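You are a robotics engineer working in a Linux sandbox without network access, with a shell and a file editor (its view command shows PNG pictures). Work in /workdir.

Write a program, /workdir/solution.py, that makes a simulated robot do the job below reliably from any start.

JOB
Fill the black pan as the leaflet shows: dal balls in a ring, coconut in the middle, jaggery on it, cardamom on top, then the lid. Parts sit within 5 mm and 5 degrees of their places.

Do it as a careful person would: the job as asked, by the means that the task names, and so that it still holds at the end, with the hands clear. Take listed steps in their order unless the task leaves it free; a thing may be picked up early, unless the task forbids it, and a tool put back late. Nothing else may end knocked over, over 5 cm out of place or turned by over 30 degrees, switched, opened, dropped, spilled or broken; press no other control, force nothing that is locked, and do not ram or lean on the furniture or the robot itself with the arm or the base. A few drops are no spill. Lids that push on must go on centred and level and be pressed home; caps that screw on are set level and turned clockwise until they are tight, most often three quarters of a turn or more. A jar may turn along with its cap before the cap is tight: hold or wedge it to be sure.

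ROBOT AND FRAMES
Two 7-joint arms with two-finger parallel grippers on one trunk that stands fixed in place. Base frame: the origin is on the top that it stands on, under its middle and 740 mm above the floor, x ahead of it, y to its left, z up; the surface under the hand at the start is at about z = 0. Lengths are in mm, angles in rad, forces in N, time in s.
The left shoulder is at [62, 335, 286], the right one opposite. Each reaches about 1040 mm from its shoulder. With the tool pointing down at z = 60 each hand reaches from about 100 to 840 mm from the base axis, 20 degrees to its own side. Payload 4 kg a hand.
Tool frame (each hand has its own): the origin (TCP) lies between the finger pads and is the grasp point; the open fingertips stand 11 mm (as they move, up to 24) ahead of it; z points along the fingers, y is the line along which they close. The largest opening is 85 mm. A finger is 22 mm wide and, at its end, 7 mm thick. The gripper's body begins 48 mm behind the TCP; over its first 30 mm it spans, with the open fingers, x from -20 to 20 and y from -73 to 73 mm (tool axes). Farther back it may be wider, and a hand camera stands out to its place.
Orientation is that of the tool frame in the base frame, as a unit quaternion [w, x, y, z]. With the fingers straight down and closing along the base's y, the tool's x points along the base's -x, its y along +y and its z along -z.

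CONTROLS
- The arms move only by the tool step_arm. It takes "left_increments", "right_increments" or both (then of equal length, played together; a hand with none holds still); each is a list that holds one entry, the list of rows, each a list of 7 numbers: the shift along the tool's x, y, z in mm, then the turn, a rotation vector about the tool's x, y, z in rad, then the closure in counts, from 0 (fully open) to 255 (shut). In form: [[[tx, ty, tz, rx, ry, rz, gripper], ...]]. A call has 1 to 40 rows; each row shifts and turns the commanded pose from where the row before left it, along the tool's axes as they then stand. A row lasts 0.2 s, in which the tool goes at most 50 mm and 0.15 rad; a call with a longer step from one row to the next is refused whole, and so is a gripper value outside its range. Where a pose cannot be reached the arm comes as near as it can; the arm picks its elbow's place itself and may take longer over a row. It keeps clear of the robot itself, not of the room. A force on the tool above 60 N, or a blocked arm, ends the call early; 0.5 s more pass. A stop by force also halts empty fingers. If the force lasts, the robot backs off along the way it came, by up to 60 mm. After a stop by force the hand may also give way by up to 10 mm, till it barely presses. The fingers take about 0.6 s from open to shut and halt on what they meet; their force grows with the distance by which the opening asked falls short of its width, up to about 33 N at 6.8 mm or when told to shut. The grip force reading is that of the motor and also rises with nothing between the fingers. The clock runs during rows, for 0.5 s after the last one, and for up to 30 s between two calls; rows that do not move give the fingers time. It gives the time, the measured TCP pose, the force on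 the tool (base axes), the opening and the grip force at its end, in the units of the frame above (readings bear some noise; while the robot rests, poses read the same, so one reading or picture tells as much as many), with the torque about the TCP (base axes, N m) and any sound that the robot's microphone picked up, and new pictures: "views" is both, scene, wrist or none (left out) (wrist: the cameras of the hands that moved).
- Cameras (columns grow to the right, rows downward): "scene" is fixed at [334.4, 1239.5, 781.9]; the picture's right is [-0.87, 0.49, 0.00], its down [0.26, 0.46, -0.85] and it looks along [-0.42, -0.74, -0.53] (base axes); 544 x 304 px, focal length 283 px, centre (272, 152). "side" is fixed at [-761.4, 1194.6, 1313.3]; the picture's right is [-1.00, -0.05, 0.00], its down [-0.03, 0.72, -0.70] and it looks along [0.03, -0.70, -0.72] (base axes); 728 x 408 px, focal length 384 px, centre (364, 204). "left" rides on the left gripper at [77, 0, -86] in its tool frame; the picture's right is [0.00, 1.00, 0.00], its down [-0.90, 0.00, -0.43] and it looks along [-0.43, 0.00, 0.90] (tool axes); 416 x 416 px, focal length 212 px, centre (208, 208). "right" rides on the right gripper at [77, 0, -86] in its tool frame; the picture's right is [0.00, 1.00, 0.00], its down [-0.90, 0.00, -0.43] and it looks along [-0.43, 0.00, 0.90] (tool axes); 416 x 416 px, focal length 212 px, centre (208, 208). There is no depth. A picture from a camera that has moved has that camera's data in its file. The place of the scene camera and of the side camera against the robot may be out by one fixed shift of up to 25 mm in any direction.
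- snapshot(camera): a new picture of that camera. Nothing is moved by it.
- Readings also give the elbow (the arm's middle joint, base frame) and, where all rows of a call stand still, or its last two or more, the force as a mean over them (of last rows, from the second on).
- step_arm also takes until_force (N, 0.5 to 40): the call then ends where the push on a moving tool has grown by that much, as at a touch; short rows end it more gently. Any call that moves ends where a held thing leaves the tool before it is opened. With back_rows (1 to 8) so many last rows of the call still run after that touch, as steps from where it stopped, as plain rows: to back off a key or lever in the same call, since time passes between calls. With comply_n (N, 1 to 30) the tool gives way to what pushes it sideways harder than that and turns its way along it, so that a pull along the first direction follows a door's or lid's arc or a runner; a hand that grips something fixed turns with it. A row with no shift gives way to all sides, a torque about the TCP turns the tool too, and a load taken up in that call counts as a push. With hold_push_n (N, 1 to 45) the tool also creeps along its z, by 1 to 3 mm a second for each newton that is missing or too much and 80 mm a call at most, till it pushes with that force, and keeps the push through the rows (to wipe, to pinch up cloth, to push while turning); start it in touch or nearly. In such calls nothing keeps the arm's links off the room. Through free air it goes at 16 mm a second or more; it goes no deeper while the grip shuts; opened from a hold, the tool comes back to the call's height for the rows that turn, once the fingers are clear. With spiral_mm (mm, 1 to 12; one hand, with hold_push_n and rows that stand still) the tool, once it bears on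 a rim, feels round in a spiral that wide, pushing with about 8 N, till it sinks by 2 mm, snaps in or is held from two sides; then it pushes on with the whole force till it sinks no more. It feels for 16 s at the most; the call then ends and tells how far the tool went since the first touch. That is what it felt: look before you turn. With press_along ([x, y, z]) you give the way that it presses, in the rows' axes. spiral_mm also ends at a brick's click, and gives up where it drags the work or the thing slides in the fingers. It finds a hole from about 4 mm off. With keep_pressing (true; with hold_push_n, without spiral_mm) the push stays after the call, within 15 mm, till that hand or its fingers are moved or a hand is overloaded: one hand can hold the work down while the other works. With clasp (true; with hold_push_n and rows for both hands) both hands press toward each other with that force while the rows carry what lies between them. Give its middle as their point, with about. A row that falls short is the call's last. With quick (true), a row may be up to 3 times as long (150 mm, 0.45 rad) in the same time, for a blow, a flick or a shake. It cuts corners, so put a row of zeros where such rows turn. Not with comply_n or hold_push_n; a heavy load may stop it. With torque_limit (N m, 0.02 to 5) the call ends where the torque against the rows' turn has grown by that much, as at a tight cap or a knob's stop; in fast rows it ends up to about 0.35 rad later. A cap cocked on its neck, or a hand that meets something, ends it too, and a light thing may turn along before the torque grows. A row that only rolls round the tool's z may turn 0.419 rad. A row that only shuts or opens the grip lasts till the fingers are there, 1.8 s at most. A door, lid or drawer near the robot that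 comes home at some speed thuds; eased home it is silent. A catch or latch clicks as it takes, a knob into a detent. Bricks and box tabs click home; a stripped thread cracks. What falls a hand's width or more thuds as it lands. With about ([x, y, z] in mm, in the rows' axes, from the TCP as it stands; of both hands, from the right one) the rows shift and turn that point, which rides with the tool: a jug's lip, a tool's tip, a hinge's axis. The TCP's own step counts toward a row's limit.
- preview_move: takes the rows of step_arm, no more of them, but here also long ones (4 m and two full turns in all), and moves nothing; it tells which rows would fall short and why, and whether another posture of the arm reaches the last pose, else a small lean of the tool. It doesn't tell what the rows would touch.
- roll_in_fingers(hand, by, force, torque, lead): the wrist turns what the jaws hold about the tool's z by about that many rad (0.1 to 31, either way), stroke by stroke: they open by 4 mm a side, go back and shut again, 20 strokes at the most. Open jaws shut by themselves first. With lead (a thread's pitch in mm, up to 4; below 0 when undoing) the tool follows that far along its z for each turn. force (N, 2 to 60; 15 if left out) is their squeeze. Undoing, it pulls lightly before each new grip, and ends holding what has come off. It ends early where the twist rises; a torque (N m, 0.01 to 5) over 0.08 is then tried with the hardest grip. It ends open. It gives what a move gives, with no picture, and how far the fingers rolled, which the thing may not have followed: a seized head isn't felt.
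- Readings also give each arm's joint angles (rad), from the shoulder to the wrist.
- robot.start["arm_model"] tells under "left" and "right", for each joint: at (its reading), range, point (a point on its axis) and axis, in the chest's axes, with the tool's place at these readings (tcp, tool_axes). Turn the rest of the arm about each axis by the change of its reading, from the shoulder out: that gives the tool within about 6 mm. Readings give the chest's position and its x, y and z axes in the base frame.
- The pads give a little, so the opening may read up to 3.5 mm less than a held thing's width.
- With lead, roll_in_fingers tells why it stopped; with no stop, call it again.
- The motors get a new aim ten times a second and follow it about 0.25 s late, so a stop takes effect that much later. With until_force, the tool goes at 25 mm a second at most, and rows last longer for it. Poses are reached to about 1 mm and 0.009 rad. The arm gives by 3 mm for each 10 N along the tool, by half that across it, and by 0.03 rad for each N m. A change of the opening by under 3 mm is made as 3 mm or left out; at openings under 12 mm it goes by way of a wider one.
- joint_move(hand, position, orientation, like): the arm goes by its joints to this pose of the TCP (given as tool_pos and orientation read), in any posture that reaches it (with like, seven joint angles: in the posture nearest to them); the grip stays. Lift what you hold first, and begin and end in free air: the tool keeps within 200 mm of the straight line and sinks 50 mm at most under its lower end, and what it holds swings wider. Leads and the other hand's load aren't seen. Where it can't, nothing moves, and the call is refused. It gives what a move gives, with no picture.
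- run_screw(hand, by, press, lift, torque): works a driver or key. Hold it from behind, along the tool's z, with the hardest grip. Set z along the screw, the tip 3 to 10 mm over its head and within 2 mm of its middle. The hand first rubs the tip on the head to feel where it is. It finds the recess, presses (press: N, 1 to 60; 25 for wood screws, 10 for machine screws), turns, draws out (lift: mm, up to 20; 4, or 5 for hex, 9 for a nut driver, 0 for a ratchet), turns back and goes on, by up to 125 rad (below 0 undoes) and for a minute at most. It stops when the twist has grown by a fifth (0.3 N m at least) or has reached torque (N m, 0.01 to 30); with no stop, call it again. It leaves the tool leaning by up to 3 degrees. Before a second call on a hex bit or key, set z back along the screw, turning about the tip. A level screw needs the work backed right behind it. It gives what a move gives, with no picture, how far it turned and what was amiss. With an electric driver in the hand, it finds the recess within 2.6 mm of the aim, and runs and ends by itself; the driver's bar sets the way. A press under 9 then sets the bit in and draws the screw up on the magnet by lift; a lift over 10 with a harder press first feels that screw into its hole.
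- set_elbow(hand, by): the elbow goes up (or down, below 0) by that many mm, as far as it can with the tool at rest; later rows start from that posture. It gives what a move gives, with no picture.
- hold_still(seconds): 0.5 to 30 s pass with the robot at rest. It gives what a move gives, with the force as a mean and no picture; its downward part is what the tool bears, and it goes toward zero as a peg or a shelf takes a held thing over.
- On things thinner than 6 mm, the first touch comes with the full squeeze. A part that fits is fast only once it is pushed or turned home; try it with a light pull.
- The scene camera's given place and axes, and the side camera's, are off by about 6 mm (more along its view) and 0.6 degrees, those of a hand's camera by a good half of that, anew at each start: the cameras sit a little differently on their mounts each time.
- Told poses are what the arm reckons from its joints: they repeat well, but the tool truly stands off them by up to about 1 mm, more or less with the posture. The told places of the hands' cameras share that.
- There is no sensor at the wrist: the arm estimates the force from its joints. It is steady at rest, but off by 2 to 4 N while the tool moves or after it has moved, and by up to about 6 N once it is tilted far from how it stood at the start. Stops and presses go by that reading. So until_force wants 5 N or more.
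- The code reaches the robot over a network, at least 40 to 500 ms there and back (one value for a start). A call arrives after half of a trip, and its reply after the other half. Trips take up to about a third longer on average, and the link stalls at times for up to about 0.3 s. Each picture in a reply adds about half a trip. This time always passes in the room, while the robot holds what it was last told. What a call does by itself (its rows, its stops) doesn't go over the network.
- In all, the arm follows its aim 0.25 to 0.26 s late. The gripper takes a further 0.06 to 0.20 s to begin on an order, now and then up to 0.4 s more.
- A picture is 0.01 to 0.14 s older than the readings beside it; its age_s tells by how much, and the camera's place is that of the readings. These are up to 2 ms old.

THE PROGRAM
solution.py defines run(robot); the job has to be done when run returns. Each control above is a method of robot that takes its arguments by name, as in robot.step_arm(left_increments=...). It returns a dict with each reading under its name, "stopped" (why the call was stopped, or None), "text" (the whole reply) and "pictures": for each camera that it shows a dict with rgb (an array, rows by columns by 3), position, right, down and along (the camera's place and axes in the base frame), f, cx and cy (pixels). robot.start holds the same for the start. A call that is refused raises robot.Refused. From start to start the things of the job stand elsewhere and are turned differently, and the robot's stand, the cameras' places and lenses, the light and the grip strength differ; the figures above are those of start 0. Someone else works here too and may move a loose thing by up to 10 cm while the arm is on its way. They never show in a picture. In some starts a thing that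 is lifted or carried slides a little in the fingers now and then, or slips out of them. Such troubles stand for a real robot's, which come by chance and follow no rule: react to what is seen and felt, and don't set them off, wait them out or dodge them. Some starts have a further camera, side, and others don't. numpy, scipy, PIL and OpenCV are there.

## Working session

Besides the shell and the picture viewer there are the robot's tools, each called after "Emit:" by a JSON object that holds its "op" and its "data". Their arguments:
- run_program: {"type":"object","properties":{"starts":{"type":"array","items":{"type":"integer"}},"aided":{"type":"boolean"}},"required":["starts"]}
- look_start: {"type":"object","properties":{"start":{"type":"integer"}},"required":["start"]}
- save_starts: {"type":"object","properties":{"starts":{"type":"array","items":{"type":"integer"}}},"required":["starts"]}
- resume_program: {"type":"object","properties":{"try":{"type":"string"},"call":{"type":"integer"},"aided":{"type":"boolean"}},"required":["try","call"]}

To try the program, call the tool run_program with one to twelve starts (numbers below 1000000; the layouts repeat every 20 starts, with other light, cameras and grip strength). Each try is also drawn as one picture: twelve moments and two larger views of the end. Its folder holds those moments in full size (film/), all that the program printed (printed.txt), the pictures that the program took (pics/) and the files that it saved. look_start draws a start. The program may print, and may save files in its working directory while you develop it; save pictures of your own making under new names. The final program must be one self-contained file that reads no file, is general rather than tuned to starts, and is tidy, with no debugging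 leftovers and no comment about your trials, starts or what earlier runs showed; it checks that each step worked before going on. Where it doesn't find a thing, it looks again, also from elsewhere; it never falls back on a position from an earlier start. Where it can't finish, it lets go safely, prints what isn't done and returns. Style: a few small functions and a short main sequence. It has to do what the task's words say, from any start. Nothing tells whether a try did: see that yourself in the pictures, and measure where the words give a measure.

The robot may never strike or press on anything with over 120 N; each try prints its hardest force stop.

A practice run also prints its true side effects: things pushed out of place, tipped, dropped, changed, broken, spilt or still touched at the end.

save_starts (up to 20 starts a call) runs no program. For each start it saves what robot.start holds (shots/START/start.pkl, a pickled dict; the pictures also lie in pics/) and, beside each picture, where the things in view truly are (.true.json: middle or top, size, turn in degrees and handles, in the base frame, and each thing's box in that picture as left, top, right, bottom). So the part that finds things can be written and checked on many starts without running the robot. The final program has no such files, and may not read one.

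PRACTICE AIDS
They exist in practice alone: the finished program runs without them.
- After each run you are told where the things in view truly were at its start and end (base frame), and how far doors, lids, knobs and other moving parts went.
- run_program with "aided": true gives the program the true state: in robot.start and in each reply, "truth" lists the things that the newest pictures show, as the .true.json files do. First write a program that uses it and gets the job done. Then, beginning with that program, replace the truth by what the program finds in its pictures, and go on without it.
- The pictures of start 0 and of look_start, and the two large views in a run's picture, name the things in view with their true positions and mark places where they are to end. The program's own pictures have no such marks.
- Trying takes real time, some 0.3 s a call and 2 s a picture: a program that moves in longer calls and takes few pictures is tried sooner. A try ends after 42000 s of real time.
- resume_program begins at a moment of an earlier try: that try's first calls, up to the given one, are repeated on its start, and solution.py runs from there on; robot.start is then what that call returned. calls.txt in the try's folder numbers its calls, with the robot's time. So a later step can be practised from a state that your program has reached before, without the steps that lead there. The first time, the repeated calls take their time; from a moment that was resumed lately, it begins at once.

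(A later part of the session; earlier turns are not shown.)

```bash
cd /workdir; ls; ls runs dev v; cat solution.py
```

```text
dev
pics
runs
shots
solution.py
start0
v
dev:
a.py
b.py
c.py
card.py
leaf.py
leaf2.py
lib.py
lib2.py
sheet.py

runs:
002_start0
003_start5
005_start0
006_start5
007_start2
008_start2
009_start2
010_start2
011_start14
012_start13

v:
leaf.png
left0.png
left1.png
mosaic.png
right0.png
right1.png
s.png
scene0.png
scene1.png
t.png
import numpy as np, cv2, pickle
from scipy.spatial.transform import Rotation as Rot
DOWN=np.diag([-1.,1,-1]); rad=np.radians
def rot(*v): return Rot.from_rotvec(v).as_matrix()
def frame(yaw,tilt=(0,0)): return rot(0,0,yaw)@rot(*tilt,0)@DOWN
def wrap(a,mid=0,span=2*np.pi): return (a-mid+span/2)%span-span/2+mid
def tip(w): return 11+(np.sqrt(57.15**2-(37.7-(85-w)/2)**2)-43)*13/14.1
def P3(p,z): return np.array([p[0],p[1],z],float)
LOG=[]
class Hand:
    def __init__(s,robot,name):
        s.robot=robot; s.name=name; s.side=1 if name=='left' else -1; s.sh=np.array([60,330*s.side,286.]); s.open=85.3; s.yaw=0; s.read(robot.start)
    def read(s,r):
        s.r=r; s.p=np.array(r[s.name+'_tool_pos'],float); s.R=Rot.from_quat(np.roll(r[s.name+'_orientation'],-1)).as_matrix()
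        M=s.R@DOWN; s.yaw=wrap(np.arctan2(M[1,0]-M[0,1],M[0,0]+M[1,1]),s.yaw); s.tilt=Rot.from_matrix(rot(0,0,-s.yaw)@M).as_rotvec()[:2]
        s.w=r[s.name+'_grip_width']; s.gf=r[s.name+'_gripper_force']; s.F=np.array(r[s.name+'_contact_force'])
    def az(s,p): return np.arctan2(p[1]-s.sh[1],p[0]-s.sh[0])
    def lean(s,p,R):
        ax=np.cross([0,0,1],p-s.sh); ax/=np.linalg.norm(ax)
        for a in np.arange(0,.6,.005):
            Q=rot(*ax*a)@R
            if np.linalg.norm(p-309.5*Q[:,2]-s.sh)>=254: break
        return Q
    def run(s,rows,**k):
        g=float(np.clip((85.3-s.open)*255/85.3,0,255))
        for i in range(0,len(rows),40):
            r=s.robot.step_arm(**{s.name+'_increments':[[[*map(float,x),round(g)] for x in rows[i:i+40]]]},**k); s.read(r)
            if r['stopped']: print('STOP',r['stopped'][:110]); break
            if 'out of reach' in r['text']: print('REACH',[l[50:] for l in r['text'].split('\n') if 'out of reach' in l],s.p,r[s.name+'_joint angles']); break
        return r
    def go(s,p,yaw=None,tilt=(0,0),step=40,**k):
        yaw=s.yaw if yaw is None else yaw; a=np.r_[s.p,s.yaw,s.tilt]; b=np.r_[p,yaw,tilt]
        n=int(max(np.linalg.norm((b-a)[:3])/step,np.linalg.norm((b-a)[3:])/.12))+1
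        q,R=s.p,s.R; rows=[]
        for c in np.linspace(a,b,n+1)[1:]:
            Q=s.lean(c[:3],frame(c[3],c[4:])); rows.append(np.r_[R.T@(c[:3]-q),Rot.from_matrix(R.T@Q).as_rotvec()]); q,R=c[:3],Q
        s.yaw=yaw; r=s.run(rows,**k); s.err=s.p-p; return r
    def grip(s,w): s.open=w; return s.run([np.zeros(6)])
    def jmove(s,p,yaw):
        w=np.array(p)+[0,0,309.5]-s.sh; d=np.linalg.norm(w); az=s.az(p); sg=-s.side
        j2=np.pi/2-np.arcsin(w[2]/d)-np.arccos((421**2+d*d-314**2)/(842*d)); j4=np.arccos((d*d-421**2-314**2)/(2*421*314))
        like=[float(v) for v in (sg*az,j2,0,j4,0,np.pi-j2-j4,np.pi+sg*(yaw-az))]
        s.yaw=yaw; s.read(s.robot.joint_move(hand=s.name,position=list(map(float,p)),orientation=np.roll(Rot.from_matrix(frame(yaw)).as_quat(),1).tolist(),like=like))
    def look(s,tag):
        r=s.robot.snapshot(camera=s.name)
        LOG.append(dict(tag=tag,hand=s.name,pic=r['pictures'][s.name],truth=r['truth'],p=s.p,R=s.R,w=s.w,yaw=s.yaw,j=s.r[s.name+'_joint angles']))
        for t in r['truth']:
            if t['name']!='dal ball': TR[t['name']]=t
        return r['truth']
    def camat(s,xy,z,yaw,back=0):
        s.go(P3(xy,z)+frame(yaw)@[back-77,0,0],yaw)
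TR={}
def pod():
    t=TR['large cardamom']; return t['centre'],t['yaw'],t['tilt']
def run(robot):
    try: main(robot)
    finally: pickle.dump(LOG,open('log.pkl','wb'))
def pan():
    t=TR['black puran pan']; a=rad(t['yaw']+135)
    return np.array(t['centre'][:2])-49.5*np.array([np.cos(a),np.sin(a)]),a
def main(robot):
    L,A=Hand(robot,'left'),Hand(robot,'right')
    for H in (L,A): H.go(P3(H.p,340),0)
    L.go([430,450,340],0); L.jmove([430,450,340],rad(90))
    A.go([450,-260,340],0); A.jmove([450,-260,340],rad(-30))
    A.go([430,-240,280],rad(-15)); T=A.look('survey'); balls=[t['centre'] for t in T if t['name']=='dal ball']
    A.go([440,40,280],rad(-15)); A.look('survey')
    def cal(H):
        c,a=pan(); az=H.az(c)
        for d,z,back in ((30,200,50),(90,110,40),(180,200,50),(270,110,40)):
            H.camat(c,z,az+H.side*rad(d),back); H.look('cal')
        H.camat(c,200,az+H.side*rad(90),50)
    cal(A)
    def overview(H=A):
        c,a=pan(); H.camat(c,190,H.az(c)+H.side*rad(60),50); return H.look('pan')
    def carry(name,c,w,wg,zt,dst,zdst,yawp):
        yaw=A.az(c)-rad(25); A.open=w+16
        A.go(P3(c,100),yaw); T=A.look('hover '+name)
        c=min([t['centre'] for t in T if t['name']==name],key=lambda q:np.hypot(q[0]-c[0],q[1]-c[1]))
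        q=P3(c,zt); R=A.lean(q+[0,0,20],frame(yaw)); p=q-R[:,2]*tip(w); tilt=Rot.from_matrix(rot(0,0,-yaw)@R@DOWN).as_rotvec()[:2]
        A.go(p+[0,0,42],yaw,tilt); A.look('low '+name)
        A.go(p,yaw,tilt,step=5,until_force=6); e1=A.err
        A.grip(wg); f=A.gf
        A.go(p+[0,0,60],yaw,tilt,step=25)
        p=P3(dst,zdst+zt-4.2)-frame(yawp,tilt)[:,2]*tip(w)
        A.go(P3(p,A.p[2]),yawp,tilt); A.look('held '+name)
        A.go(p,yawp,tilt,step=4,until_force=6); e2=A.err; f2=A.gf
        A.grip(w+10); A.go(P3(p,110),yawp,tilt,step=20)
        T=overview(); t=min([t for t in T if t['name']==name],key=lambda t:np.hypot(*(t['centre'][:2]-dst)))
        print(name,f,f2,e1.round(1),e2.round(1),(t['centre'][:2]-dst).round(1),t['centre'][2],t['tilt'],A.r['right_joint angles'])
    for k,b in enumerate(sorted(balls,key=lambda b:-b[1])):
        c,a=pan(); ang=a-rad(15)+rad(60*k)
        carry('dal ball',b,44,41.8,8,c+69*np.array([np.cos(ang),np.sin(ang)]),5.2,wrap(ang,A.az(c)-rad(115),np.pi))
    c,a=pan(); yp=A.az(c)-rad(40)
    carry('coconut cake',TR['coconut cake']['centre'],52,47.5,7,c,5.2,yp)
    carry('jaggery block',TR['jaggery block']['centre'],40,38.3,7,c,25.2,yp)
    tr=TR['ingredient tray']; tc=np.array(tr['centre'][:2]); ty=rad(tr['yaw']+90)
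    A.camat(tc+[40,0],230,A.az(tc)-rad(30),60); A.look('tray')
    A.camat(tc+[0,-40],200,ty-rad(90),50); A.look('tray')
    c=np.array(pod()[0]); A.go(P3(c+[25,40,0],110),ty-rad(90)); A.look('pod')
    A.go(P3(c+[0,0,0],110),ty-rad(90)); A.look('pod'); print(pod())
    A.go([450,-450,300],rad(-90))
    c,a=pan(); L.camat(c,200,L.az(c)+rad(90),50); cal(L)
    c=TR['glass lid']['centre']; yaw=L.az(c)+rad(30)
    L.camat(c,200,yaw,50); L.look('lid'); c=TR['glass lid']['centre']
    L.go(P3(c,110),yaw); L.look('lid low'); L.go(P3(c,68),yaw,step=5,until_force=6); L.grip(0); L.go(P3(c,150),yaw,step=20)
    c,a=pan(); L.go(P3(c,150),yaw); L.look('lid held'); print(TR['glass lid'],c)
    L.go(P3(c,128),yaw,step=10); L.look('lid held'); F=L.F; L.go(P3(c,95),yaw,step=2,until_force=8); print(L.p,F,L.F)
    L.grip(60); L.go(P3(c,170),yaw,step=20); overview(L); print(TR['glass lid'],c)
```

```bash
cd /workdir; cat dev/sheet.py; ls runs/012_start13 runs/012_start13/pics | head -80; python3 -c "
import pickle
L=pickle.load(open('runs/012_start13/log.pkl','rb'))
for i,l in enumerate(L): print(i,l['tag'],l['hand'],l['p'].round(0),round(l['w']),round(l['yaw'],2))
print(L[0]['pic'].keys()); print(L[0]['truth'])
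"
```

```text
import sys,glob,cv2,numpy as np,os
def sheet(fs,out='v/s.png',n=4,sc=1.0,gam=1.0):
    ims=[]
    for f in fs:
        im=cv2.imread(f); im=cv2.resize(im,(int(416*sc),int(416*sc)),interpolation=cv2.INTER_AREA if sc<1 else cv2.INTER_CUBIC)
        im=(255*(im/255)**gam).astype(np.uint8)
        cv2.putText(im,os.path.basename(f)[:-4],(5,int(410*sc)),0,0.5,(0,255,255),1); ims.append(im)
    while len(ims)%n: ims.append(ims[0]*0)
    cv2.imwrite(out,np.vstack([np.hstack(ims[k:k+n]) for k in range(0,len(ims),n)]))
if __name__=='__main__':
    d=glob.glob(f'runs/{sys.argv[1]}_*')[0]
    fs=[f for f in sorted(glob.glob(d+'/pics/*.png')) if ('left' in f or 'right' in f) and '000_' not in f]
    a,b=int(sys.argv[2]),int(sys.argv[3]); print(len(fs))
    sheet(fs[a:b],n=int(sys.argv[4]) if len(sys.argv)>4 else 4,sc=float(sys.argv[5]) if len(sys.argv)>5 else 1)
runs/012_start13:
calls.txt
film
film.png
log.pkl
pics
printed.txt
solution.py

runs/012_start13/pics:
000_left.json
000_left.png
000_right.json
000_right.png
000_scene.json
000_scene.png
000_side.json
000_side.png
011_right.json
011_right.png
013_right.json
013_right.png
016_right.json
016_right.png
019_right.json
019_right.png
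021_right.json
021_right.png
024_right.json
024_right.png
028_right.json
028_right.png
030_right.json
030_right.png
037_right.json
037_right.png
044_right.json
044_right.png
046_right.json
046_right.png
048_right.json
048_right.png
055_right.json
055_right.png
061_right.json
061_right.png
064_right.json
064_right.png
066_right.json
066_right.png
072_right.json
072_right.png
078_right.json
078_right.png
081_right.json
081_right.png
083_right.json
083_right.png
089_right.json
089_right.png
095_right.json
095_right.png
098_right.json
098_right.png
100_right.json
100_right.png
106_right.json
106_right.png
112_right.json
112_right.png
115_right.json
115_right.png
117_right.json
117_right.png
123_right.json
123_right.png
128_right.json
128_right.png
131_right.json
131_right.png
0 survey right [ 430. -240.  281.] 85 -0.25
1 survey right [442.  39. 280.] 85 -0.26
2 cal right [397. -35. 201.] 85 0.22
3 cal right [397. -67. 109.] 85 -0.82
4 cal right [352. -60. 201.] 85 -2.4
5 cal right [346. -14. 109.] 85 -3.96
6 hover dal ball right [ 282. -260.  100.] 60 -0.14
7 low dal ball right [ 285. -261.   72.] 60 -0.13
8 held dal ball right [432. -10.  88.] 42 -2.65
9 pan right [398. -48. 191.] 54 -0.3
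10 hover dal ball right [ 358. -261.  100.] 60 -0.21
11 low dal ball right [ 358. -260.   71.] 60 -0.2
12 held dal ball right [374.  28.  89.] 44 -1.6
13 pan right [398. -48. 191.] 54 -0.3
14 hover dal ball right [ 432. -261.   99.] 60 -0.25
15 low dal ball right [ 434. -259.   72.] 60 -0.25
16 held dal ball right [312.  -4.  89.] 44 -0.55
17 pan right [398. -49. 190.] 54 -0.3
18 hover dal ball right [ 283. -334.  101.] 60 -0.46
19 low dal ball right [ 285. -335.   72.] 60 -0.46
20 held dal ball right [311. -74.  89.] 44 -2.65
21 pan right [397. -48. 189.] 54 -0.29
22 hover dal ball right [ 357. -335.  100.] 60 -0.46
23 low dal ball right [ 358. -335.   72.] 60 -0.45
24 held dal ball right [ 369. -109.   89.] 44 -1.6
25 pan right [398. -49. 190.] 54 -0.3
26 hover dal ball right [ 433. -335.  101.] 60 -0.45
27 low dal ball right [ 433. -335.   71.] 60 -0.46
28 held dal ball right [432. -78.  89.] 44 -0.56
29 pan right [398. -48. 190.] 54 -0.3
30 hover coconut cake right [ 423. -436.  100.] 68 -0.71
31 low coconut cake right [ 423. -435.   69.] 68 -0.72
32 held coconut cake right [371. -42.  88.] 48 0.05
33 pan right [398. -49. 190.] 61 -0.3
34 hover jaggery block right [ 336. -412.  101.] 56 -0.72
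35 low jaggery block right [ 336. -412.   71.] 55 -0.73
36 held jaggery block right [373. -42.  92.] 40 0.05
37 pan right [397. -50. 190.] 50 -0.31
38 tray right [ 414. -369.  231.] 49 -0.62
39 tray right [ 358. -428.  200.] 49 -1.57
40 pod right [ 275. -485.  110.] 50 -1.57
41 pod right [ 248. -525.  110.] 50 -1.57
42 cal left [397. -50. 200.] 85 -0.35
43 cal left [400. -17. 110.] 85 0.7
44 cal left [355. -20. 200.] 85 2.27
45 cal left [344. -64. 110.] 85 3.85
46 lid left [399. 257. 200.] 85 0.27
47 lid low left [373. 249. 110.] 85 0.27
48 lid held left [372. -41. 149.] 36 0.27
49 lid held left [372. -40. 127.] 36 0.27
50 pan left [399. -36. 190.] 60 0.18
dict_keys(['position', 'right', 'down', 'along', 'f', 'cx', 'cy', 'age_s', 'rgb'])
[{'name': 'black puran pan', 'centre': [408.0, -7.0, 25.0], 'size': [310.0, 310.0, 49.0], 'yaw': -92.0, 'tilt': 0, 'foot_top_z': [0.0, 49.0]}, {'name': 'dal ball', 'centre': [283.0, -260.0, 21.0], 'size': [45.0, 45.0, 33.0], 'yaw': 90.0, 'tilt': 0, 'foot_top_z': [4.0, 37.0]}, {'name': 'dal ball', 'centre': [283.0, -335.0, 21.0], 'size': [45.0, 45.0, 33.0], 'yaw': 140.0, 'tilt': 0, 'foot_top_z': [4.0, 37.0]}, {'name': 'dal ball', 'centre': [358.0, -260.0, 21.0], 'size': [45.0, 45.0, 33.0], 'yaw': -170.0, 'tilt': 0, 'foot_top_z': [4.0, 37.0]}, {'name': 'dal ball', 'centre': [358.0, -335.0, 21.0], 'size': [45.0, 45.0, 33.0], 'yaw': -120.0, 'tilt': 0, 'foot_top_z': [4.0, 37.0]}, {'name': 'dal ball', 'centre': [433.0, -260.0, 21.0], 'size': [45.0, 45.0, 33.0], 'yaw': -70.0, 'tilt': 0, 'foot_top_z': [4.0, 37.0]}, {'name': 'dal ball', 'centre': [433.0, -335.0, 21.0], 'size': [45.0, 45.0, 33.0], 'yaw': -20.0, 'tilt': 0, 'foot_top_z': [4.0, 37.0]}, {'name': 'coconut cake', 'centre': [423.0, -435.0, 14.0], 'size': [54.0, 54.0, 20.0], 'yaw': 90.0,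 'tilt': 0, 'foot_top_z': [4.0, 24.0]}, {'name': 'jaggery block', 'centre': [336.0, -412.0, 15.0], 'size': [42.0, 42.0, 22.0], 'yaw': 90.0, 'tilt': 0, 'foot_top_z': [4.0, 26.0]}, {'name': 'glass lid', 'centre': [373.0, 250.0, 34.0], 'size': [242.0, 242.0, 67.0], 'yaw': -92.0, 'tilt': 0, 'foot_top_z': [0.0, 67.0]}, {'name': 'puran leaflet', 'centre': [641.0, -181.0, 133.0], 'size': [420.0, 193.0, 265.0], 'yaw': -92.0, 'tilt': 0, 'foot_top_z': [0.0, 265.0]}, {'name': 'ingredient tray', 'centre': [358.0, -360.0, 9.0], 'size': [300.0, 240.0, 17.0], 'yaw': -90.0, 'tilt': 0, 'foot_top_z': [0.0, 17.0]}, {'name': 'red napkin', 'centre': [393.0, 479.0, 15.0], 'corners': [[300.0, 444.0, 1.0], [485.0, 383.0, 1.0], [516.0, 500.0, 3.0], [370.0, 591.0, 6.0]], 'top_z': 53.0, 'own_corners': [[360.0, 449.0, 1.0], [303.0, 509.0, 7.0], [362.0, 540.0, 3.0], [485.0, 383.0, 1.0]], 'lies_open': 0.33}]
```

```bash
cd /workdir; python3 dev/sheet.py 012 0 12 4 1; cp v/s.png v/s1.png; python3 dev/sheet.py 012 29 41 4 1; cp v/s.png v/s2.png;  python3 dev/sheet.py 012 40 52 4 1; cp v/s.png v/s3.png
```

```text
51
51
51
```

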